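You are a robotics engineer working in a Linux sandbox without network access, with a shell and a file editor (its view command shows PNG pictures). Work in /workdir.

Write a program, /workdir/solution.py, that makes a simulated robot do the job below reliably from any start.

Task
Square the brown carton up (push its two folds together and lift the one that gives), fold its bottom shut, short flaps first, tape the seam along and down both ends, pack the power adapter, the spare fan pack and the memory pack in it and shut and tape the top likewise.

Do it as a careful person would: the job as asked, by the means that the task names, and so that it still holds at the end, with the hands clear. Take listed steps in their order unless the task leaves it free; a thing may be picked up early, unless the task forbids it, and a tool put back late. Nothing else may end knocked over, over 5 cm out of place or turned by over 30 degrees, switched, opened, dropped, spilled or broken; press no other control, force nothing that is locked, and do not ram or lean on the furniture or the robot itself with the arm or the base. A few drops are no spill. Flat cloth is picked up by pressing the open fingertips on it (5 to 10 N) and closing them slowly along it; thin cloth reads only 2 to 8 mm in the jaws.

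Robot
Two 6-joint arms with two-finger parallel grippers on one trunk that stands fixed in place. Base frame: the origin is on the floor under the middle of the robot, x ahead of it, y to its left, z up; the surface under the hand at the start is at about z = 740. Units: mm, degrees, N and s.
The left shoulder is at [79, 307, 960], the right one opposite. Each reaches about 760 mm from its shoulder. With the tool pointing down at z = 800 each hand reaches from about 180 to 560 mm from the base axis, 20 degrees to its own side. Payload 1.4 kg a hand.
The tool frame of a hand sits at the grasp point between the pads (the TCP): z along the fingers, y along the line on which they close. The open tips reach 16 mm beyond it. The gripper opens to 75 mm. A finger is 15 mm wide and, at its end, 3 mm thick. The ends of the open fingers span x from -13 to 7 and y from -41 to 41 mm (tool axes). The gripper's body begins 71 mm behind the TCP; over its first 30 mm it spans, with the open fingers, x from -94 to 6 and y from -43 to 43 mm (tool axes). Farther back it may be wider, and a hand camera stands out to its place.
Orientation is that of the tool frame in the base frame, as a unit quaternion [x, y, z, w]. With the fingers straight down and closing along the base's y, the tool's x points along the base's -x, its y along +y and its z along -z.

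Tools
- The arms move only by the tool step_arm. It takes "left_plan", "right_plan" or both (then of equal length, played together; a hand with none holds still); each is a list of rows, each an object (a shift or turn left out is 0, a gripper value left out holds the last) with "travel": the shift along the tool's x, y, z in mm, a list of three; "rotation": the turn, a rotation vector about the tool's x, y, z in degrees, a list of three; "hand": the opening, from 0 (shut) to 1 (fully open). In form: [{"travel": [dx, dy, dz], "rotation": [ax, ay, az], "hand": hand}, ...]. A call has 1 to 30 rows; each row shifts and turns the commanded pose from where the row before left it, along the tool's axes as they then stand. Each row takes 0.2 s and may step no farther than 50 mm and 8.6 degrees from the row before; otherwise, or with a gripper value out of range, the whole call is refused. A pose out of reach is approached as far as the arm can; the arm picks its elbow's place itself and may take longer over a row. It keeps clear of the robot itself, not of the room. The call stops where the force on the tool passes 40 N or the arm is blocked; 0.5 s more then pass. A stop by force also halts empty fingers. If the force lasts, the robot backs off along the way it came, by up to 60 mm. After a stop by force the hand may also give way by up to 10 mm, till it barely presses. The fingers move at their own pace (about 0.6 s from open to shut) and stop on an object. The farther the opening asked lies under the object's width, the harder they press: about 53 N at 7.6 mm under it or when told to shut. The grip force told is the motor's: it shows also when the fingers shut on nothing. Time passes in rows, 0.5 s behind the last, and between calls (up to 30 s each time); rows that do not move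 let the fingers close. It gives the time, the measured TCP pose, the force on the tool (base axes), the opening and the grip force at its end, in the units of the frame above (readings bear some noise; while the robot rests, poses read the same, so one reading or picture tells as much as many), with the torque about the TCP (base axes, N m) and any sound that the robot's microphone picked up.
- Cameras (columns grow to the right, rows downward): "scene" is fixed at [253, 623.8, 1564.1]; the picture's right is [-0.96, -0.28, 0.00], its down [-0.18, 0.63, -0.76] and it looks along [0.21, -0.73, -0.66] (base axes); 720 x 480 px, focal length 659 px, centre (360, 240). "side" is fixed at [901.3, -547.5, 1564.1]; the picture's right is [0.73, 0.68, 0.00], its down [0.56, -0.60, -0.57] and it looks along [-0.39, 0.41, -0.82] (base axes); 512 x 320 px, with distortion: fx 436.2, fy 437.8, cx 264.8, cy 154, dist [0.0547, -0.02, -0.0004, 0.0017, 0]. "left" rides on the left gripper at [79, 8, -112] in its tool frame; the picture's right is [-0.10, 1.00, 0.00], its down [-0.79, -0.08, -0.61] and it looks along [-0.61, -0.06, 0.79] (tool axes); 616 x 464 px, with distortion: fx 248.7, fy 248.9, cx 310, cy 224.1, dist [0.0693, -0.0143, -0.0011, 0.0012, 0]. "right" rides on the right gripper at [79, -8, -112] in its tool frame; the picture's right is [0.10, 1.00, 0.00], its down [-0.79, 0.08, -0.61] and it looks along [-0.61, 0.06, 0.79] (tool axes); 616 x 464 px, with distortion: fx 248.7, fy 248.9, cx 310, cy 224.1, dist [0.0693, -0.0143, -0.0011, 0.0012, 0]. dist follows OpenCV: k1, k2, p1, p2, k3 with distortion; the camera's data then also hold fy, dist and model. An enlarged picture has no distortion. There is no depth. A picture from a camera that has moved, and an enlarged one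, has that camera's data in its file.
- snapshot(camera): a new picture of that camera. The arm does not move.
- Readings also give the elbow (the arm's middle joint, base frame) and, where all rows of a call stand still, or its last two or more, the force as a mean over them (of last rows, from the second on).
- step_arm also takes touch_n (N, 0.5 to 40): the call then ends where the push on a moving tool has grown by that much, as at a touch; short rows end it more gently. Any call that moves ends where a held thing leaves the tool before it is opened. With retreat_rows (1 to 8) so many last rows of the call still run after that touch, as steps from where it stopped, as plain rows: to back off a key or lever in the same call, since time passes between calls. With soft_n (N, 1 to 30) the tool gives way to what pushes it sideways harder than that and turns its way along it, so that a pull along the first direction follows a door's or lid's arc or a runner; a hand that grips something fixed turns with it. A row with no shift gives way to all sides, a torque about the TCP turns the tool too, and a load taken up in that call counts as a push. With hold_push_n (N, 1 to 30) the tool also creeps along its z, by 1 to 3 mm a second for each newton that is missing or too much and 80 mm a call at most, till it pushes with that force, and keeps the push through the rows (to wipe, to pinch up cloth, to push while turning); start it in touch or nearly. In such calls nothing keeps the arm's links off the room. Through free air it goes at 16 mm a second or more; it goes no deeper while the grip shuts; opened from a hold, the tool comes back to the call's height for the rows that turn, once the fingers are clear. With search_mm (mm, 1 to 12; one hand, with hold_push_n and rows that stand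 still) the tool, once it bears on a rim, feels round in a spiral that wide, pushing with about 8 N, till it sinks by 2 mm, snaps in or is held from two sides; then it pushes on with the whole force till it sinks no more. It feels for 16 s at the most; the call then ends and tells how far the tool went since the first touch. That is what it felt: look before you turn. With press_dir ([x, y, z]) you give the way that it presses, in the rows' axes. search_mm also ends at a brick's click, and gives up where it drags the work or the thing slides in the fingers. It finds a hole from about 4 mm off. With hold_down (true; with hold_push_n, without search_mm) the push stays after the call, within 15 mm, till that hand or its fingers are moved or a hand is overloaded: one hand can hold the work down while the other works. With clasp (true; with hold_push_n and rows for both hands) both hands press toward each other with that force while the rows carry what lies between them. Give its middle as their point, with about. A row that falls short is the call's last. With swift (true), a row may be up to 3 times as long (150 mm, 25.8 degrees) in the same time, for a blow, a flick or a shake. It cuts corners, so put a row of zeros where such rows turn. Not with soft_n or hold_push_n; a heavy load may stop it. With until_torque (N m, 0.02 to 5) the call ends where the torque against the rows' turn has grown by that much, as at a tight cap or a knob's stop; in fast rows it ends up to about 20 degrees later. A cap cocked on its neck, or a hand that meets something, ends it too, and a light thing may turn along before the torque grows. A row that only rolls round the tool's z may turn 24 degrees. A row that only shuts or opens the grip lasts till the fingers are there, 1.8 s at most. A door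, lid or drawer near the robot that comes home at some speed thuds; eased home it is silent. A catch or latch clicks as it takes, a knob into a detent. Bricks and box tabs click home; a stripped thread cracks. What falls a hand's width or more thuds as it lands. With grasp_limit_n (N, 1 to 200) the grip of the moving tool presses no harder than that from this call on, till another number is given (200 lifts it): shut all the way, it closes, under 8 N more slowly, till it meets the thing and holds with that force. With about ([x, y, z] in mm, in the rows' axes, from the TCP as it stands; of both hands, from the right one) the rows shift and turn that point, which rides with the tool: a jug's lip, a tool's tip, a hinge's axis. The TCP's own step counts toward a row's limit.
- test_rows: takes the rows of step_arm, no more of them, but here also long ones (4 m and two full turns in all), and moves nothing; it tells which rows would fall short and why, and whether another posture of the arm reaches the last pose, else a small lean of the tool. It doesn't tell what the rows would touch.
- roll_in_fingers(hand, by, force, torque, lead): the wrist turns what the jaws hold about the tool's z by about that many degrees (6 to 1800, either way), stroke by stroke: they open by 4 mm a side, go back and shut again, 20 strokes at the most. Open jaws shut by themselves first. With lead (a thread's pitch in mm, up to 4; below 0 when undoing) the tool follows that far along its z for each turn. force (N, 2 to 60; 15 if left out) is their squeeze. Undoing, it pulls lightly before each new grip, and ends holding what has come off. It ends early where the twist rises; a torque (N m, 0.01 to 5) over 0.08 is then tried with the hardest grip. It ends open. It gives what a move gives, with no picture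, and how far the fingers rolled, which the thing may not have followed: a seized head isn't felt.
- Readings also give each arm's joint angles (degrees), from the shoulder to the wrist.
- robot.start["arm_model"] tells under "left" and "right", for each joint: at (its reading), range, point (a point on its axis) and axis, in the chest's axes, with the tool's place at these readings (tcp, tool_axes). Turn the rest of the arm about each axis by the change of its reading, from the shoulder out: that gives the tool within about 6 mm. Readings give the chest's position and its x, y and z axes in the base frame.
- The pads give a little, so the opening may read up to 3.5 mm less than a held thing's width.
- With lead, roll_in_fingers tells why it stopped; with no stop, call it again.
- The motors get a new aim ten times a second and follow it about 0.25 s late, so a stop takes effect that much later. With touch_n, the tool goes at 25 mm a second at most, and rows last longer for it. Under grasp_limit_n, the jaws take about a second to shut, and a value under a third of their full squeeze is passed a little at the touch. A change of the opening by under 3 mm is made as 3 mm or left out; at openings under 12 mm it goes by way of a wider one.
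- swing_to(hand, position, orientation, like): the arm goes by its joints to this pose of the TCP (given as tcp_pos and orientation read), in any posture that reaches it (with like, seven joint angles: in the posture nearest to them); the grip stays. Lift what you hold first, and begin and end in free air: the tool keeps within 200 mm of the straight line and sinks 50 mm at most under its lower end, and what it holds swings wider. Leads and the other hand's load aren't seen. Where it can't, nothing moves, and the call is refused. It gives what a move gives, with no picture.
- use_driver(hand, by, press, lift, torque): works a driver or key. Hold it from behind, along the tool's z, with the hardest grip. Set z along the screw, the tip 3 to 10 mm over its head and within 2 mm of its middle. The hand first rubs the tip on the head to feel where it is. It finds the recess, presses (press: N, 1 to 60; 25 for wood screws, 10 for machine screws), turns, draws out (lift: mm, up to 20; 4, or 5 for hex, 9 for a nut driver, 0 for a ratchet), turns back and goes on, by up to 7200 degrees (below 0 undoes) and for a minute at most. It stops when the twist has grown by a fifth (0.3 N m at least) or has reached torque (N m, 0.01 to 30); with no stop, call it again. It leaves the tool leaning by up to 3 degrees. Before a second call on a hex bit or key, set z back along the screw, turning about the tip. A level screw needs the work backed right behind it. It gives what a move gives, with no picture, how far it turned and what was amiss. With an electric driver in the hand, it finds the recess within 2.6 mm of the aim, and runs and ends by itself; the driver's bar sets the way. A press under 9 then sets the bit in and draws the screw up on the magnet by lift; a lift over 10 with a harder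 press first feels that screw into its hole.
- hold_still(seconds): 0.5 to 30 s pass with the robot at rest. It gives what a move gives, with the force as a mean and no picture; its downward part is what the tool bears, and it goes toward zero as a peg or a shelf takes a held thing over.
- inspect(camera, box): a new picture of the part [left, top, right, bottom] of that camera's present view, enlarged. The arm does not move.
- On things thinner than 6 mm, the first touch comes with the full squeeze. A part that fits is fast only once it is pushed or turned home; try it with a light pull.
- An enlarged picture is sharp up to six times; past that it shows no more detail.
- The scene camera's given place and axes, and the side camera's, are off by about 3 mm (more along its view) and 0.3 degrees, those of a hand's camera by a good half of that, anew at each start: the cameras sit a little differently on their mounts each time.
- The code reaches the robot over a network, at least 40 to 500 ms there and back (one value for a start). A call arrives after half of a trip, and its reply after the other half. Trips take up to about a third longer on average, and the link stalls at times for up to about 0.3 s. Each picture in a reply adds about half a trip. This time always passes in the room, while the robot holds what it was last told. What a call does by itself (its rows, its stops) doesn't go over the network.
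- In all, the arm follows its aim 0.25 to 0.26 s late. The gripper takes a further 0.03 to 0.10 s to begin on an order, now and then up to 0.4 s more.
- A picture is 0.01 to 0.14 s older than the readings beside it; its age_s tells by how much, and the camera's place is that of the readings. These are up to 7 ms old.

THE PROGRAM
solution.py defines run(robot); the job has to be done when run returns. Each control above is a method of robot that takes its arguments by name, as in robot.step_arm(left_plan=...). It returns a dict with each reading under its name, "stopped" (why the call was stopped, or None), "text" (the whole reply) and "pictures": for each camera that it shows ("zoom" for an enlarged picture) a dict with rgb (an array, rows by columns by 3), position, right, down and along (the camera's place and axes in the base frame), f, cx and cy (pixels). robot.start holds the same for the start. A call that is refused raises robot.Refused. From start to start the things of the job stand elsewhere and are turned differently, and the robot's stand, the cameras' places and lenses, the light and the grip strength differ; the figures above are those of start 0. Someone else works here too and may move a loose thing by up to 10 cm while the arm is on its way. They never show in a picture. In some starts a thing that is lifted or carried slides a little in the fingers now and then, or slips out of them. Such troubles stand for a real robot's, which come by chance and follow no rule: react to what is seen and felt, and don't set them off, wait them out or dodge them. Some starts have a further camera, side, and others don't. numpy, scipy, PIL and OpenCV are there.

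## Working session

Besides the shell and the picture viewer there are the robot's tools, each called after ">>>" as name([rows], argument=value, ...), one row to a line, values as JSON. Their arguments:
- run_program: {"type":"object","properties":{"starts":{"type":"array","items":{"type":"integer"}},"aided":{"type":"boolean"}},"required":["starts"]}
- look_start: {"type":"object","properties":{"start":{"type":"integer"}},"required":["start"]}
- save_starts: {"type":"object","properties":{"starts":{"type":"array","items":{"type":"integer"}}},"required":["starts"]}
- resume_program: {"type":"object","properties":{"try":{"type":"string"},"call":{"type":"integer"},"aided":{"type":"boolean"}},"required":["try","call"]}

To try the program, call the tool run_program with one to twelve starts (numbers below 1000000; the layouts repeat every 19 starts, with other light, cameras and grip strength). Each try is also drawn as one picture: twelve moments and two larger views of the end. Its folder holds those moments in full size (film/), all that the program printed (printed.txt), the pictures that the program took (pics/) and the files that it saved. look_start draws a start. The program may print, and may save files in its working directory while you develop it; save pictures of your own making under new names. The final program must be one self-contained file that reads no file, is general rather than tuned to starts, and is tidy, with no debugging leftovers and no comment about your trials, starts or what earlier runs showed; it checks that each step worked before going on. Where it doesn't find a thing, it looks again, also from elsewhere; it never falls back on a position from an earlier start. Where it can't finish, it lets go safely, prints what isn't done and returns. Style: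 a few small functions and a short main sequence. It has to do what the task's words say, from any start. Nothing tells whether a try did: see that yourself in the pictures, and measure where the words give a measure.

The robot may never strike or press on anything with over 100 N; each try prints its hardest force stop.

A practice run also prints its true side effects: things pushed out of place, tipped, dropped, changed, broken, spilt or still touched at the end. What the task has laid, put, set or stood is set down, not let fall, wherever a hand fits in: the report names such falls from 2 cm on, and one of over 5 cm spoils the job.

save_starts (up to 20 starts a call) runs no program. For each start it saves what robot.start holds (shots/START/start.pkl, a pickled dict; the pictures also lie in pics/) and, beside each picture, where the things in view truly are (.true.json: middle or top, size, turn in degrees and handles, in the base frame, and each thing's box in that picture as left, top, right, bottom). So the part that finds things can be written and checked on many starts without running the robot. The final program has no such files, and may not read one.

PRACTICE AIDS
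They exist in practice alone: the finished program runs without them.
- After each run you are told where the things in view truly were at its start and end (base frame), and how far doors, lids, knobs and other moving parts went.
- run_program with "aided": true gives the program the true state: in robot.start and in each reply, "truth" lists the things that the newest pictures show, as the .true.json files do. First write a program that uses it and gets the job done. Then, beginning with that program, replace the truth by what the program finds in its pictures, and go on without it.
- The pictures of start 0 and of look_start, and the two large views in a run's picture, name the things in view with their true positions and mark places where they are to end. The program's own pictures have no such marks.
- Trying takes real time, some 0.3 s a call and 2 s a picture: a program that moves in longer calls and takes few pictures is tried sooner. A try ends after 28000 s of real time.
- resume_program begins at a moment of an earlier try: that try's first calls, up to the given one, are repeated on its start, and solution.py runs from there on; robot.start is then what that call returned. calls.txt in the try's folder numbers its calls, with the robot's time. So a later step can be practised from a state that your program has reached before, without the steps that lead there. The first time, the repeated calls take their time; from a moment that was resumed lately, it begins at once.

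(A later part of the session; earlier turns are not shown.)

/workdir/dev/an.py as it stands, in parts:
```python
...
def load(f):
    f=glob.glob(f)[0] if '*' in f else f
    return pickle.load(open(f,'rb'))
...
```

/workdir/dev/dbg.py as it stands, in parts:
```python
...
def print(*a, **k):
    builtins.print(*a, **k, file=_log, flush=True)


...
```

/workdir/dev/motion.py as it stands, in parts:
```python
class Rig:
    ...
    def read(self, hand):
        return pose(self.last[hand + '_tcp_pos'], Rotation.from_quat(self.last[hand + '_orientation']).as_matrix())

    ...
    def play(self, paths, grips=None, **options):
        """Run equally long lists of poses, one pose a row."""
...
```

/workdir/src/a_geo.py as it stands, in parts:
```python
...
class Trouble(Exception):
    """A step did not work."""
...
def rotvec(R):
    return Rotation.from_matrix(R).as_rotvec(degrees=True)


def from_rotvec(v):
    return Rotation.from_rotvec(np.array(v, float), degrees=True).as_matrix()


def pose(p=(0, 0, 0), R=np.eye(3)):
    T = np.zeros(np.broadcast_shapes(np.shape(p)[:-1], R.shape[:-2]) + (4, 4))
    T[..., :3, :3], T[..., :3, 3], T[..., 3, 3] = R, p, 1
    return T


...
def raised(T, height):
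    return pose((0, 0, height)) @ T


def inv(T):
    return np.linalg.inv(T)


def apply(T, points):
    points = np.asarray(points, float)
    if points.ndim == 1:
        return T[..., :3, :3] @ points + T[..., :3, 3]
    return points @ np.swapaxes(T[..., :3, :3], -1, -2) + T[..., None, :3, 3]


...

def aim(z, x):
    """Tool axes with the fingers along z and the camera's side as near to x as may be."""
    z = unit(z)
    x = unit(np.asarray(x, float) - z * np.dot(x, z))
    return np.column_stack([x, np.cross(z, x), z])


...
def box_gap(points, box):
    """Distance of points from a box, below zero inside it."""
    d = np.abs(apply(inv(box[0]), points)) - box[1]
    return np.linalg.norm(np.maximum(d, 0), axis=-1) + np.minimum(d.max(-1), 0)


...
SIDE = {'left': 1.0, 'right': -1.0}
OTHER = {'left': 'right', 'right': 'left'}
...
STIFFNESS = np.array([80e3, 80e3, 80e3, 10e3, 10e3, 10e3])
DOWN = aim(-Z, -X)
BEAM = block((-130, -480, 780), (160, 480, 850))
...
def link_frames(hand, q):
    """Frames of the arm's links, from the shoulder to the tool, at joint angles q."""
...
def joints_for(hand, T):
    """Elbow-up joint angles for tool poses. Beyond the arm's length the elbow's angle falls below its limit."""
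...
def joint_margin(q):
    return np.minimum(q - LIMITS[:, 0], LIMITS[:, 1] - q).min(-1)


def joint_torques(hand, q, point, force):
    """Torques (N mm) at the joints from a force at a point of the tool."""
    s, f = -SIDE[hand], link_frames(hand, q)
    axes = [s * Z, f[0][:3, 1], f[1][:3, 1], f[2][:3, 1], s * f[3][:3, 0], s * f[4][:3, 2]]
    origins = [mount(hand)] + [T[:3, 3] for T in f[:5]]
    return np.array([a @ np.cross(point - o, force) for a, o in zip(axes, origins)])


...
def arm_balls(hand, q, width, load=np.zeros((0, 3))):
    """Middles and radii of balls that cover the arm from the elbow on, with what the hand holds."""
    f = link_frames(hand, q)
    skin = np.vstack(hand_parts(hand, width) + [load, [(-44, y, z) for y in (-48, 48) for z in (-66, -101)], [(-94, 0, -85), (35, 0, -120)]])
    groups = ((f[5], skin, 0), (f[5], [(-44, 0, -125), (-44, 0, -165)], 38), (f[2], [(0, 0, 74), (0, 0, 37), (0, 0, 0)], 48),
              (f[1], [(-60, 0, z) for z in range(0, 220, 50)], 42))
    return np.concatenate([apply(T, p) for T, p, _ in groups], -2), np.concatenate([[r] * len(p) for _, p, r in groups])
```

View /workdir/start0/pics/000_scene.png

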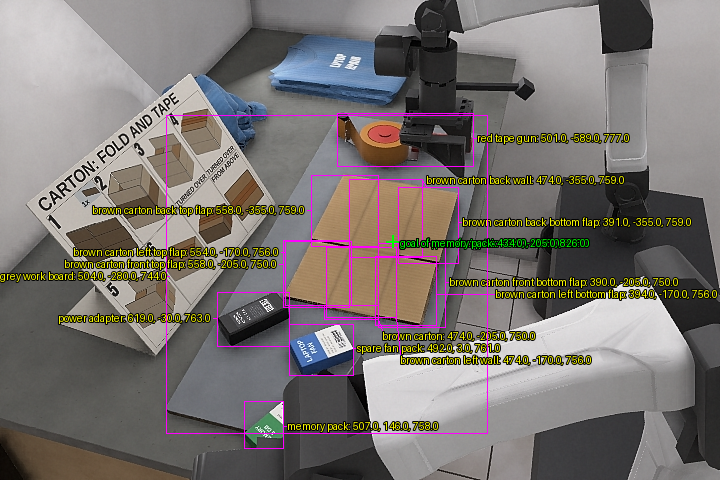

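```bash
cd /workdir; cat dev/t4.py; cat dev/layouts.py; cat tools_view.py; python3 - <<'E'
import json,glob
d=json.load(open(glob.glob('/workdir/shots/15/pics/*scene*.true.json')[0]))
print(d.keys())
for t in d['things']: print(t)
E
ls runs | tail -12
```

```text
exec(open('an.py').read())
D=[o for o in pickle.load(open('/tmp/cal.pkl','rb')) if o['q']>0.88]
np.set_printoptions(precision=1,linewidth=250)
P0=np.diag(np.array([10,10,10,5,5,5.])**-2)
def Jd(h,q,p):
    J=jacobian(h,q,p); return np.vstack([J[:3]*math.pi/180,J[3:]])
def grav(h,q):
    f=link_frames(h,q); t=np.zeros(6)
    for k,p,m in ((6,apply(f[5],(-40,0,-100)),7.5),(4,f[3][:3,3],4),(3,apply(f[1],(-60,0,150)),9),(2,apply(f[0],(0,0,130)),14)):
        t[:k]+=(jacobian(h,q,p)[:3].T@(0,0,-m))[:k]/1000
    return t
def design(o,terms):
    h,q,T=o['h'],o['j'],o['T']; J=Jd(h,q,T[:3,3]); t=grav(h,q); cols=[]; sg=[]
    if 'off' in terms: cols+=list(J.T); sg+=[3]*6
    if 'cam' in terms:
        c=apply(T,(79,0,-112))
        for a in T[:3,:3].T: cols.append(np.r_[a,0,0,0]); sg.append(1.5)
        for a in T[:3,:3].T: cols.append(np.r_[np.cross(a,T[:3,3]-c)*math.pi/180,a]); sg.append(0.2)
    if 'base' in terms:
        for a in np.eye(3): cols.append(np.r_[a,0,0,0]); sg.append(3)
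        for a in np.eye(3)[:2]: cols.append(np.r_[np.cross(a,T[:3,3]-(60,300*SIDE[h],920))*math.pi/180,a]); sg.append(2)
    if 'rot' in terms: cols+=[J[:,k]*(0,0,0,1,1,1) for k in (3,4,5)]; sg+=[3]*3
    if 'toolrot' in terms: cols+=[np.r_[0,0,0,a] for a in T[:3,:3].T]; sg+=[3]*3
    if 'shift' in terms: cols+=[np.r_[a,0,0,0] for a in np.eye(3)]; sg+=[10]*3
    if 'tilt' in terms: cols+=[np.r_[0,0,0,a] for a in np.eye(3)[:2]]; sg+=[2]*2
    if 'tiltb' in terms: cols+=[np.r_[np.cross(a,T[:3,3]-(60,300*SIDE[h],920))*math.pi/180,a] for a in np.eye(3)[:2]]; sg+=[2]*2
    if 'flex' in terms: cols+=[J[:,k]*t[k] for k in range(1,6)]; sg+=[0.3,0.3,2,2,2]
    if 'play' in terms: cols+=[J[:,k]*np.tanh(t[k]/0.05) for k in (1,3,4,5)]; sg+=[1]*4
    return np.array(cols).T,np.array(sg,float)

terms=('off','cam','shift','tiltb','play')
for s in FLAT:
    st=load(f'/workdir/shots/{s}/start.pkl')
    for h in SIDE:
        E=[o for o in D if o['s']==s and o['h']==h]
        W=[np.linalg.inv(o['cov'])-P0 for o in E]; b=[np.linalg.inv(o['cov'])@o['x'] for o in E]
        A=[design(o,terms)[0] for o in E]; sg=design(E[0],terms)[1]; wt=np.ones(len(E))
        for it in range(5):
            th=np.linalg.solve(sum(k*a.T@w@a for k,a,w in zip(wt,A,W))+np.diag(sg**-2),sum(k*a.T@v for k,a,v in zip(wt,A,b)))
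            chi=np.array([(v-w@a@th)@np.linalg.solve(w+P0,v-w@a@th) for a,w,v in zip(A,W,b)]); wt=1/(1+(chi/8)**2)
        def err(T):
            a=design(dict(h=h,T=T,j=joints_for(h,T)),terms)[0]; t=th.copy(); t[6:12]=0; return a@t
        print(s,h[0],th,chi.round()); print('      start',readpose(st,h)[:3,3],err(readpose(st,h)),'mid',err(pose((400,200*SIDE[h],800),down()))[:3],'lean45',err(pose((450,100*SIDE[h],800),rot('y',-45)@down()))[:3])
import json,glob
import numpy as np
def things(s):
    T={}
    for f in sorted(glob.glob(f'/workdir/shots/{s}/pics/*.true.json')):
        for t in json.load(open(f))['things']: T.setdefault(t['name'],t)
    return T
if __name__=='__main__':
  for s in range(39):
    T=things(s); o=f'{s:2d} '
    for k in ('brown carton','red tape gun','grey work board','power adapter','spare fan pack','memory pack'):
        t=T.get(k); o+= (f"{k[:5]} ({t['centre'][0]:.0f},{t['centre'][1]:.0f}) {t['yaw']:.0f}".ljust(23) if t else ' '*23)
    print(o)
import sys,glob,json
from PIL import Image
def montage(files,cols,out,scale=1.0):
    ims=[Image.open(f).convert('RGB') for f in files]
    w=int(max(i.width for i in ims)*scale);h=int(max(i.height for i in ims)*scale)
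    M=Image.new('RGB',(w*cols,h*((len(ims)+cols-1)//cols)))
    for k,i in enumerate(ims): M.paste(i.resize((int(i.width*scale),int(i.height*scale)),Image.LANCZOS),((k%cols)*w,(k//cols)*h))
    M.save(out)
if __name__=='__main__':
    montage(sys.argv[4:],int(sys.argv[2]),sys.argv[1],float(sys.argv[3]))
dict_keys(['time_s', 'things'])
{'name': 'brown carton', 'centre': [375.0, -129.0, 750.0], 'size': [220.0, 91.0, 4.0], 'yaw': -90.0, 'tilt': 0, 'foot_top_z': [748.0, 751.0]}
{'name': 'power adapter', 'centre': [526.0, 106.0, 763.0], 'size': [46.0, 108.0, 30.0], 'yaw': -71.0, 'tilt': 0, 'foot_top_z': [748.0, 778.0], 'box': [339, 150, 360, 165]}
{'name': 'brown carton inside', 'top': [335.0, -129.0, 826.0], 'size': [208.0, 138.0], 'yaw': -90.0}
{'name': 'spare fan pack', 'centre': [302.0, 67.0, 761.0], 'size': [56.0, 85.0, 26.0], 'yaw': -155.0, 'tilt': 0, 'foot_top_z': [748.0, 774.0], 'box': [181, 188, 242, 236]}
{'name': 'memory pack', 'centre': [420.0, 240.0, 757.0], 'size': [44.0, 92.0, 20.0], 'yaw': -104.0, 'tilt': 14, 'foot_top_z': [740.0, 775.0], 'box': [227, 136, 274, 159]}
{'name': 'brown carton back wall', 'centre': [375.0, -279.0, 759.0], 'moves': 'turns', 'axis': [-1.0, 0.0, 0.0], 'pivot': [376.0, -389.0, 757.0], 'now': 178.0, 'shut_open': [90.0, 0.0], 'box': [269, 283, 400, 432]}
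{'name': 'grey work board', 'centre': [405.0, -204.0, 744.0], 'size': [880.0, 360.0, 8.0], 'yaw': -90.0, 'tilt': 0, 'foot_top_z': [740.0, 748.0], 'box': [149, 153, 604, 480]}
{'name': 'brown carton back bottom flap', 'centre': [292.0, -279.0, 759.0], 'handles': [[262.0, -315.0, 759.0]], 'moves': 'turns', 'axis': [0.0, -1.0, 0.0], 'pivot': [330.0, -279.0, 759.0], 'now': 0.0, 'shut_open': [90.0, 0.0], 'box': [216, 303, 325, 454]}
{'name': 'brown carton right wall', 'centre': [375.0, -314.0, 752.0], 'moves': 'turns', 'axis': [-1.0, 0.0, 0.0], 'pivot': [375.0, -239.0, 751.0], 'now': 2.0, 'shut_open': [90.0, 0.0], 'box': [329, 406, 397, 433]}
{'name': 'brown carton back top flap', 'centre': [459.0, -278.0, 759.0], 'handles': [[489.0, -278.0, 759.0]], 'moves': 'turns', 'axis': [0.0, 1.0, 0.0], 'pivot': [421.0, -278.0, 759.0], 'now': 0.0, 'shut_open': [90.0, 0.0], 'box': [332, 270, 454, 402]}
{'name': 'brown carton right bottom flap', 'centre': [296.0, -314.0, 752.0], 'handles': [[266.0, -290.0, 752.0]], 'moves': 'turns', 'axis': [0.0, 1.0, -0.03], 'pivot': [334.0, -314.0, 752.0], 'now': -0.0, 'shut_open': [90.0, 0.0], 'box': [265, 430, 326, 454]}
{'name': 'brown carton left wall', 'centre': [375.0, -94.0, 756.0], 'moves': 'turns', 'axis': [-1.0, 0.0, 0.0], 'pivot': [375.0, -169.0, 757.0], 'now': 2.0, 'shut_open': [90.0, 0.0], 'box': [243, 227, 328, 301]}
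{'name': 'brown carton front bottom flap', 'centre': [291.0, -129.0, 750.0], 'handles': [[261.0, -93.0, 750.0]], 'moves': 'turns', 'axis': [0.0, 1.0, 0.0], 'pivot': [329.0, -129.0, 750.0], 'now': 0.0, 'shut_open': [90.0, 0.0], 'box': [194, 256, 269, 359]}
{'name': 'brown carton right top flap', 'centre': [455.0, -313.0, 752.0], 'handles': [[485.0, -313.0, 752.0]], 'moves': 'turns', 'axis': [0.0, -1.0, 0.03], 'pivot': [417.0, -314.0, 752.0], 'now': -0.0, 'shut_open': [90.0, 0.0], 'box': [400, 383, 451, 404]}
{'name': 'brown carton front top flap', 'centre': [459.0, -128.0, 750.0], 'handles': [[488.0, -128.0, 750.0]], 'moves': 'turns', 'axis': [0.0, -1.0, 0.0], 'pivot': [420.0, -129.0, 750.0], 'now': 0.0, 'shut_open': [90.0, 0.0], 'box': [332, 217, 377, 285]}
{'name': 'brown carton left bottom flap', 'centre': [295.0, -94.0, 756.0], 'handles': [[265.0, -118.0, 757.0]], 'moves': 'turns', 'axis': [0.0, -1.0, 0.03], 'pivot': [333.0, -94.0, 756.0], 'now': 0.0, 'shut_open': [90.0, 0.0], 'box': [196, 241, 271, 317]}
048_start15
049_start15
050_start15
051_start15
052_start15
053_start15
054_start15
055_start15
056_start0
056_start15
056_start2
056_start6
```

```bash
cd /workdir; python3 tools_view.py v/a.png 3 0.9 runs/056_start15/s17_0_left.png runs/056_start15/s20_3_left.png runs/056_start0/s18_1_left.png runs/056_start2/s19_2_left.png runs/056_start6/s21_4_left.png runs/056_start6/s02_1_right.png; python3 dev/layouts.py | head -19
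```

```text
 0 brown (474,-205) -90   red t (501,-589) 6     grey  (504,-280) -90   power (619,-30) -39    spare (492,3) -49      memor (507,146) -27    
 1 brown (430,-105) -90                          grey  (460,-180) -90   power (510,75) 26      spare (349,150) 178    memor (450,245) 96     
 2 brown (330,-55) -90                           grey  (360,-130) -90   power (452,132) -87    spare (217,118) -120   memor (444,279) 72     
 3 brown (475,-74) -90                           grey  (506,-149) -90   power (617,122) -73    spare (390,85) 96      memor (596,264) 158    
 4 brown (430,-105) -90                          grey  (460,-180) -90   power (544,69) -1      spare (401,140) 161    memor (487,242) -82    
 5 brown (468,-107) -90                          grey  (499,-182) -90   power (589,81) -87     spare (471,53) -75     memor (544,207) 148    
 6 brown (380,-255) -90                          grey  (410,-330) -90   power (502,-68) -87    spare (301,-81) 83     memor (468,81) -47     
 7 brown (391,-60) -105                          grey  (402,-121) -90   power (506,168) -148   spare (297,154) 53     memor (388,223) -179   
 8                                               grey  (410,-330) -90   power (502,-68) -87    spare (357,-94) 87     memor (350,10) 171     
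 9 brown (526,-183) -90                          grey  (556,-258) -90   power (690,-16) -9     spare (429,-16) -115   memor (677,125) -95    
10 brown (430,-205) -90                          grey  (460,-280) -90   power (500,-30) -175   spare (318,-42) -43    memor (596,96) -84     
11 brown (426,-93) -99                           grey  (460,-180) -90   power (552,82) -87     spare (316,104) 111    memor (534,178) -30    
12 brown (420,-173) -90                          grey  (449,-248) -90   power (542,14) -87     spare (433,142) 56     memor (590,101) -62    
13 brown (468,-108) -90                          grey  (497,-183) -90   power (545,80) 82      spare (398,91) -164    memor (461,189) 108    
14 brown (480,-155) -90                          grey  (510,-230) -90   power (550,10) 119     spare (359,22) 127     memor (514,159) -58    
15 brown (375,-129) -90                          grey  (405,-204) -90   power (526,106) -71    spare (302,67) -155    memor (420,240) -104   
16 brown (529,-128) -95                          grey  (554,-230) -89   power (643,33) -86     spare (667,137) 150    memor (549,171) -50    
17 brown (380,-155) -90                          grey  (410,-230) -90   power (521,80) 72      spare (333,8) -106     memor (347,149) 93     
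18 brown (430,-105) -90                          grey  (460,-180) -90   power (605,129) -88    spare (354,84) -59     memor (545,238) -17    
```

View /workdir/v/a.png

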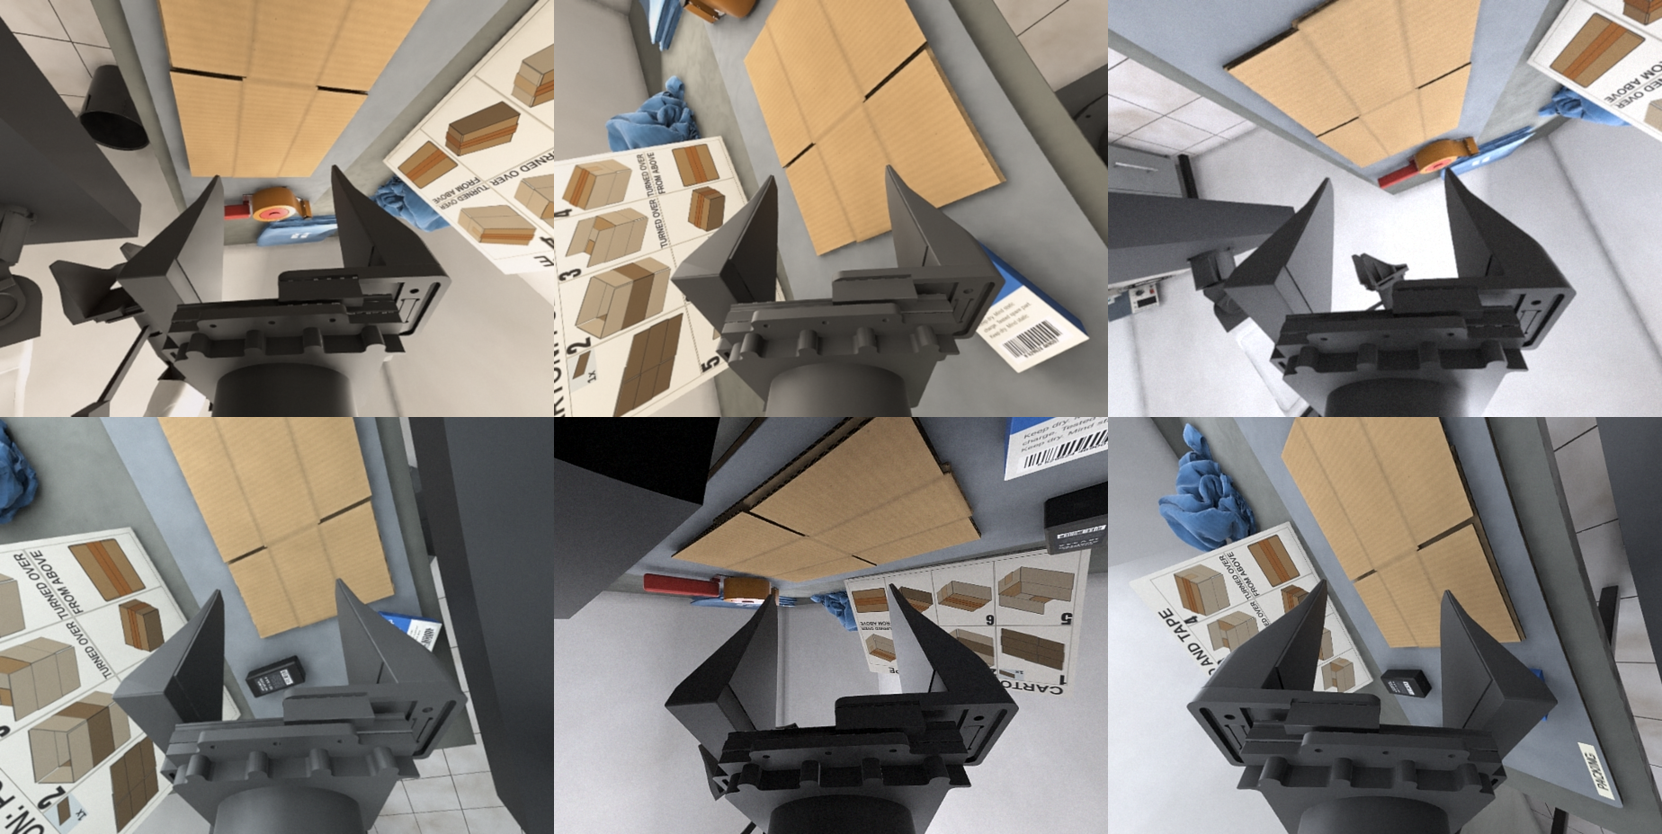

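```bash
cd /workdir/src; cat > b_rig.py <<'E'


# ---------------------------------------------------------------- moving

class Arm:
    """One arm. Its poses are true ones: the errors of its readings, as far as the pictures have shown them, are taken off.

    The errors are the offsets of its joints (6), the lean (2) and shift (3) of its foot, and the seat of its camera (6)."""

    SPREAD = (0.6, 0.7, 0.6, 2.5, 1.2, 2.5, 0.4, 0.5, 3, 3, 3, 1.5, 1.5, 1.5, 0.2, 0.2, 0.2)
    PLAY = np.r_[0.15, 0.15, 0.15, 0.3, 0.3, 0.6, np.zeros(11)]

    def __init__(self, cell, name):
        self.cell, self.name = cell, name
        self.errors = np.r_[0, 1.0, 0.4, 0, 0, 0, 0, -1.1, np.zeros(9)]
        self.foot = self.foot_for(self.errors)
        self.held, self.hold = None, None
        self.follow_reading()

    def foot_for(self, errors):
        home, lean = pose((340, 280 * SIDE[self.name], 960), DOWN), pose(R=from_rotvec((errors[6], errors[7], 0)))
        bent = lean @ link_frames(self.name, joints_for(self.name, home) + errors[:6])[-1]
        return pose(errors[8:11] + home[:3, 3] - bent[:3, 3]) @ lean

    def correct(self, change):
        self.errors = self.errors + change
        self.foot = self.foot_for(self.errors)

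    def camera(self, given, errors):
        """True pose of the hand's camera, from the one given with its picture."""
        tool = self.foot_for(errors) @ link_frames(self.name, self.q + errors[:6])[-1]
        return tool @ nudged(inv(self.reading) @ given, errors[11:])

    def joints(self, T):
        return joints_for(self.name, inv(self.foot) @ T) - self.errors[:6]

    def tool(self, q):
        return self.foot @ link_frames(self.name, q + self.errors[:6])[-1]

    @property
    def reading(self):
        last = self.cell.last
        return pose(last[self.name + '_tcp_pos'], Rotation.from_quat(last[self.name + '_orientation']).as_matrix())

    @property
    def q(self):
        return joints_for(self.name, self.reading)

    @property
    def place(self):
        return self.tool(self.q)

    @property
    def aim(self):
        return self.tool(self.order)

    @property
    def tip(self):
        return apply(self.place, (0, 0, 16))

    @property
    def width(self):
        return self.cell.last[self.name + '_gripper_width']

    @property
    def force(self):
        return np.array(self.cell.last[self.name + '_wrist_force'])

    @property
    def other(self):
        return self.cell.arms[OTHER[self.name]]

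    def give(self, q, force, point):
        """How far the soft joints give way to a force at a point of the tool."""
        at = apply(link_frames(self.name, q)[-1], point)
        return np.degrees(joint_torques(self.name, q, at, np.asarray(force, float)) / STIFFNESS)

    def sag(self, q):
        if self.held is None:
            return np.zeros(6)
        return self.give(q, -self.held.weight * Z, apply(inv(self.hold), self.held.middle))

    def pushing(self, T, force, point=(0, 0, 0)):
        """The aim with which the tool, held up at T, pushes with this force."""
        q = self.joints(T)
        return self.tool(q + self.give(q, force, point))

    def follow_reading(self):
        self.sent, self.order = self.reading, self.q + self.sag(self.q)

    def rows(self, path, width):
        if joint_margin(path).min() < 0:
            raise Trouble(f'the {self.name} hand cannot reach its aim')
        rows = []
        for q in path:
            T = link_frames(self.name, q - self.sag(q))[-1]
            step = inv(self.sent) @ T
            rows.append({'travel': step[:3, 3].tolist(), 'rotation': rotvec(step[:3, :3]).tolist()})
            self.sent, self.order = T, q
        if width is not None:
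            rows[0]['hand'] = float(np.clip(width / 75, 0, 1))
        return rows

    def move(self, *poses, width=None, **options):
        return self.cell.move({self: poses}, widths={self: width}, **options)

    def stay(self, rows=3, width=None, **options):
        return self.cell.play({self: np.tile(self.order, (rows, 1))}, {self: width}, **options)

    def go(self, T, width=None):
        """Go to T by a free way."""
        self.cell.play({self: paced(self, route(self, self.joints(T)))}, {self: width})

    def settle(self, T, tolerance=1.5):
        """Make up for the joints' friction in free air."""
        for _ in range(3):
            miss = T[:3, 3] - self.place[:3, 3]
            if not tolerance < np.linalg.norm(miss) < 15:
                break
            self.move(pose(0.8 * miss) @ self.aim)

    def hold_down(self, force):
        self.stay(15, hold_push_n=force, press_dir=(self.reading[:3, :3].T @ -Z).tolist(), hold_down=True)

    def lift_off(self, *poses):
        """Leave a hold_down. The robot has shifted the aim by itself; the force tells by how much."""
        wrench = np.r_[self.force, 1000 * np.array(self.cell.last[self.name + '_torque'])]
        self.order = self.q - np.degrees(joint_torques(self.name, self.q, self.reading[:3, 3], wrench[:3], wrench[3:]) / STIFFNESS)
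        self.sent = link_frames(self.name, self.order)[-1]
        self.move(*poses)
        self.follow_reading()

    def balls(self, q, width=None):
        load = np.zeros((0, 3)) if self.held is None else apply(inv(self.hold), self.held.skin())
        middles, radii = arm_balls(self.name, q + self.errors[:6], self.width if width is None else width, load)
        return apply(self.foot, middles), radii

    def clearance(self, q, width=None, boxes=None):
        """Least distance from things and from the other arm, at these joint angles."""
        middles, radii = self.balls(q, width)
        others, their_radii = self.other.balls(self.other.q)
        gaps = [box_gap(middles, box) for box in (self.cell.obstacles() if boxes is None else boxes)]
        gaps.append((cdist(middles.reshape(-1, 3), others) - their_radii - 15).min(1).reshape(middles.shape[:-1]))
        return (np.min(gaps, 0) - radii).min(-1)

    def eased(self, T, point=(0, 0, 16), margin=12.0):
        """T, turned about a point of the tool as little as the reach asks."""
        if joint_margin(self.joints(T)) >= margin:
            return T
        choices = pose(apply(T, point), from_rotvec(NUDGES) @ T[:3, :3]) @ pose(-np.asarray(point, float))
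        return choices[np.argmin(np.linalg.norm(NUDGES, axis=1) + 10 * np.maximum(margin - joint_margin(self.joints(choices)), 0))]


def route(arm, goal):
    """Corners of a way through the joint angles that keeps clear of things; an A* search that tests its edges late."""
    ends = np.array([arm.order, goal])
    lifted = [raised(T, up) @ pose((0, 0, -back)) for T in arm.tool(ends) for up, back in ((60, 0), (130, 0), (0, 70), (70, 70))]
    dice = arm.cell.dice
    spots = ends[0] + dice.random((500, 1)) * (goal - ends[0]) + dice.normal(size=(500, 6)) * (20, 25, 30, 30, 25, 30)
    spots = np.vstack([arm.joints(np.array(lifted)), spots])
    spots = spots[joint_margin(spots) > 3]
    boxes = arm.cell.obstacles()
    spots = np.vstack([ends, spots[arm.clearance(spots, boxes=boxes) > 30][:70]])
    length, end_gaps = cdist(spots * LEVERS, spots * LEVERS), arm.clearance(ends, boxes=boxes)

    def lack(a, b):
        q = np.linspace(spots[a], spots[b], int(length[a, b] / 15) + 2)
        needed = np.minimum(28, (end_gaps - 2 + 0.15 * cdist(q * LEVERS, ends * LEVERS)).min(1))
        return np.maximum(needed - arm.clearance(q, boxes=boxes), 0).max()

    queue, done = [(0.0, 0.0, (0,), True)], set()
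    while True:
        _, cost, way, tested = heapq.heappop(queue)
        if way[-1] in done:
            continue
        if not tested:
            cost += 40 * lack(*way[-2:])
            heapq.heappush(queue, (cost + length[way[-1], 1], cost, way, True))
        elif way[-1] != 1:
            done.add(way[-1])
            for k, leg in enumerate(length[way[-1]] + 20):
                heapq.heappush(queue, (cost + leg + length[k, 1], cost + leg, way + (k,), False))
        elif max(map(lack, way, way[1:])) > 20:
            raise Trouble(f'the {arm.name} hand has no free way')
        else:
            return spots[list(way)]


def paced(arm, corners):
    """Joint angles, row by row, along a way, with a short halt at each corner."""
    path = []
    for a, b in zip(corners, corners[1:]):
        share = np.linspace(0, 1, 40)
        T = arm.tool(a + share[:, None] * (b - a))
        rows = np.r_[0, np.cumsum(rows_between(T[:-1], T[1:], 32, 7))]
        path += [a + s * (b - a) for s in np.interp(np.linspace(0, rows[-1], int(rows[-1]) + 2)[1:], rows, share)] + [b]
    return np.array(path)


def rows_between(A, B, step, turn):
    gap = inv(A) @ B
    return np.maximum(np.linalg.norm(gap[..., :3, 3], axis=-1) / step, np.linalg.norm(rotvec(gap[..., :3, :3]), axis=-1) / turn)
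E
python3 - <<'E'
import re
s=open('a_geo.py').read()
s=s.replace('''def aim(z, x):''','''def nudged(T, change):
    """T, shifted by change[:3] and turned about its own origin by change[3:6]."""
    return pose(T[:3, 3] + change[:3], from_rotvec(change[3:6]) @ T[:3, :3])


def nudge_between(A, B):
    return np.r_[B[:3, 3] - A[:3, 3], rotvec(B[:3, :3] @ A[:3, :3].T)]


def aim(z, x):''')
s=s.replace('''def joint_torques(hand, q, point, force):
    """Torques (N mm) at the joints from a force at a point of the tool."""''','''def joint_torques(hand, q, point, force, torque=0.0):
    """Torques (N mm) at the joints from a force at a point of the tool."""''')
s=s.replace("a @ np.cross(point - o, force) for","a @ (np.cross(point - o, force) + torque) for")
s=s.replace('''DOWN = aim(-Z, -X)''','''LEVERS = np.array([7, 7, 6, 4, 3, 2])
NUDGES = np.array(list(itertools.product(range(-60, 61, 5), range(-60, 61, 5), range(-60, 61, 10))))
DOWN = aim(-Z, -X)''')
open('a_geo.py','w').write(s)
E
cd /workdir; ls runs/04*/s*.png | head -50; ls pics | head
```

```text
runs/040_start15/s01__side.png
runs/040_start15/s02__side.png
runs/041_start15/s01__side.png
runs/041_start15/s02__left.png
runs/042_start15/s01__scene.png
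runs/042_start15/s02__side.png
runs/042_start15/s03__scene.png
runs/042_start15/s04__side.png
runs/042_start15/s05__scene.png
runs/042_start15/s06__side.png
runs/044_start15/s01__scene.png
runs/044_start15/s02__side.png
runs/044_start15/s03__scene.png
runs/044_start15/s04__side.png
runs/044_start15/s05__scene.png
runs/044_start15/s06__side.png
runs/045_start15/s01__scene.png
runs/045_start15/s02__side.png
runs/046_start15/s01__scene.png
runs/046_start15/s02__scene.png
runs/046_start15/s03__scene.png
runs/046_start15/s04__scene.png
runs/046_start15/s05__scene.png
runs/046_start15/s06__scene.png
runs/046_start15/s07__scene.png
runs/047_start15/s01__scene.png
runs/047_start15/s02__scene.png
runs/047_start15/s03__scene.png
runs/047_start15/s04__scene.png
runs/047_start15/s05__scene.png
runs/048_start15/s01__scene.png
runs/048_start15/s02__scene.png
runs/048_start15/s03__scene.png
runs/049_start15/s01__side.png
runs/049_start15/s02__side.png
runs/049_start15/s03__scene.png
```

```bash
cd /workdir; grep -l "red tape gun" runs/0[0-3]*/s*.pkl | head -0; python3 - <<'E'
import pickle,glob,numpy as np
out=[]
for f in sorted(glob.glob('runs/*/s[0-9]*.pkl')):
    d=pickle.load(open(f,'rb'))
    for t in d['truth'] or []:
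        if t['name']=='red tape gun' and 'box' in t:
            b=t['box']; out.append(((b[2]-b[0])*(b[3]-b[1]),f,t['centre'],t['yaw'],t['tilt'],t['size']))
out.sort(reverse=True)
for o in [o for o in out if o[4]<2][:14]: print(o)
E
```

```text
(no output)
```

```bash
cd /workdir; python3 - <<'E'
import pickle,glob,numpy as np,json
out=[]
for f in sorted(glob.glob('shots/*/pics/*.true.json')):
    for t in json.load(open(f))['things']:
        if t['name']=='red tape gun' and 'box' in t:
            b=t['box']; out.append(((b[2]-b[0])*(b[3]-b[1]),f,t))
out.sort(key=lambda o:-o[0])
for o in out[:8]: print(o)
print(len(out))
E
grep -l "" runs/0*/s*right*.png | head -20; grep -n "gun" dev/e21.py dev/e18.py dev/e19.py | head
```

```text
(40180, 'shots/30/pics/000_right.true.json', {'name': 'red tape gun', 'centre': [456.0, -488.0, 777.0], 'size': [307.0, 125.0, 58.0], 'yaw': 6.0, 'tilt': 0, 'foot_top_z': [748.0, 806.0], 'handles': [[364.0, -515.0, 777.0]], 'box': [-23, 33, 141, 278]})
(37230, 'shots/0/pics/000_right.true.json', {'name': 'red tape gun', 'centre': [501.0, -589.0, 777.0], 'size': [307.0, 125.0, 58.0], 'yaw': 6.0, 'tilt': 0, 'foot_top_z': [748.0, 806.0], 'handles': [[410.0, -616.0, 777.0]], 'box': [-21, 96, 149, 315]})
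(33792, 'shots/35/pics/000_right.true.json', {'name': 'red tape gun', 'centre': [554.0, -539.0, 777.0], 'size': [307.0, 125.0, 58.0], 'yaw': 7.0, 'tilt': 0, 'foot_top_z': [748.0, 806.0], 'handles': [[463.0, -567.0, 777.0]], 'box': [-21, 130, 155, 322]})
(33440, 'shots/23/pics/000_right.true.json', {'name': 'red tape gun', 'centre': [456.0, -488.0, 777.0], 'size': [307.0, 125.0, 58.0], 'yaw': 6.0, 'tilt': 0, 'foot_top_z': [748.0, 806.0], 'handles': [[364.0, -515.0, 777.0]], 'box': [-16, 106, 160, 296]})
(29536, 'shots/19/pics/000_right.true.json', {'name': 'red tape gun', 'centre': [501.0, -589.0, 777.0], 'size': [307.0, 125.0, 58.0], 'yaw': 6.0, 'tilt': 0, 'foot_top_z': [748.0, 806.0], 'handles': [[410.0, -616.0, 777.0]], 'box': [-21, 93, 121, 301]})
(27504, 'shots/20/pics/000_right.true.json', {'name': 'red tape gun', 'centre': [456.0, -488.0, 777.0], 'size': [307.0, 125.0, 58.0], 'yaw': 6.0, 'tilt': 0, 'foot_top_z': [748.0, 806.0], 'handles': [[364.0, -515.0, 777.0]], 'box': [-21, 90, 123, 281]})
(9996, 'shots/20/pics/000_scene.true.json', {'name': 'red tape gun', 'centre': [456.0, -488.0, 777.0], 'size': [307.0, 125.0, 58.0], 'yaw': 6.0, 'tilt': 0, 'foot_top_z': [748.0, 806.0], 'handles': [[364.0, -515.0, 777.0]], 'box': [213, 52, 360, 120]})
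(9471, 'shots/0/pics/000_side.true.json', {'name': 'red tape gun', 'centre': [501.0, -589.0, 777.0], 'size': [307.0, 125.0, 58.0], 'yaw': 6.0, 'tilt': 0, 'foot_top_z': [748.0, 806.0], 'handles': [[410.0, -616.0, 777.0]], 'box': [15, 246, 138, 323]})
18
runs/004_start23/s01_carton_right.png
runs/004_start23/s02_gun_right.png
runs/004_start23/s03_gun_right.png
runs/004_start23/s04_gun_right.png
runs/004_start23/s05_gun_right.png
runs/005_start1/s05_w75_right.png
runs/005_start1/s10_w0_right.png
runs/008_start4/s01_a_right.png
runs/008_start4/s03_a_right.png
runs/009_start4/s01_a_right.png
runs/010_start4/s01_a_right.png
runs/010_start4/s02_a_right.png
runs/014_start23/s03__right.png
runs/014_start23/s05__right.png
runs/014_start23/s07__right.png
runs/039_start15/s04__right.png
runs/050_start15/s01__right.png
runs/056_start0/s01_0_right.png
runs/056_start0/s02_1_right.png
runs/056_start0/s03_2_right.png
dev/e21.py:5:    t = truth(g, r).get('red tape gun'); return t and (t['centre'], t['yaw'], t['tilt'])
dev/e21.py:10:    H1 = gun_hold(25, -50, -1); H = gun_hold(18)
dev/e21.py:15:    g.move(right=[gun_cmd(up(15) @ G, H1), gun_cmd(up(15) @ G2, H1), gun_cmd(up(2) @ G2, H1), G2 @ H1], step=8, turn=4)
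dev/e21.py:18:    g.move(right=[up(70) @ G2 @ gun_hold(0, -50, -1) @ pose(R=rot('z', 0))])
dev/e21.py:26:    g.move(right=gun_cmd(up(120) @ G2, H), step=12)
dev/e21.py:27:    A = C @ gun_at((-175, 0, 40), 96, 180)
dev/e21.py:28:    g.move(right=gun_cmd(A, H), step=15, turn=4); gshow(g, H)
```

```bash
cd /workdir; python3 tools_view.py v/a.png 3 0.9 runs/004_start23/s0[2-5]_gun_right.png runs/039_start15/s04__right.png runs/050_start15/s01__right.png
```

```text
(no output)
```

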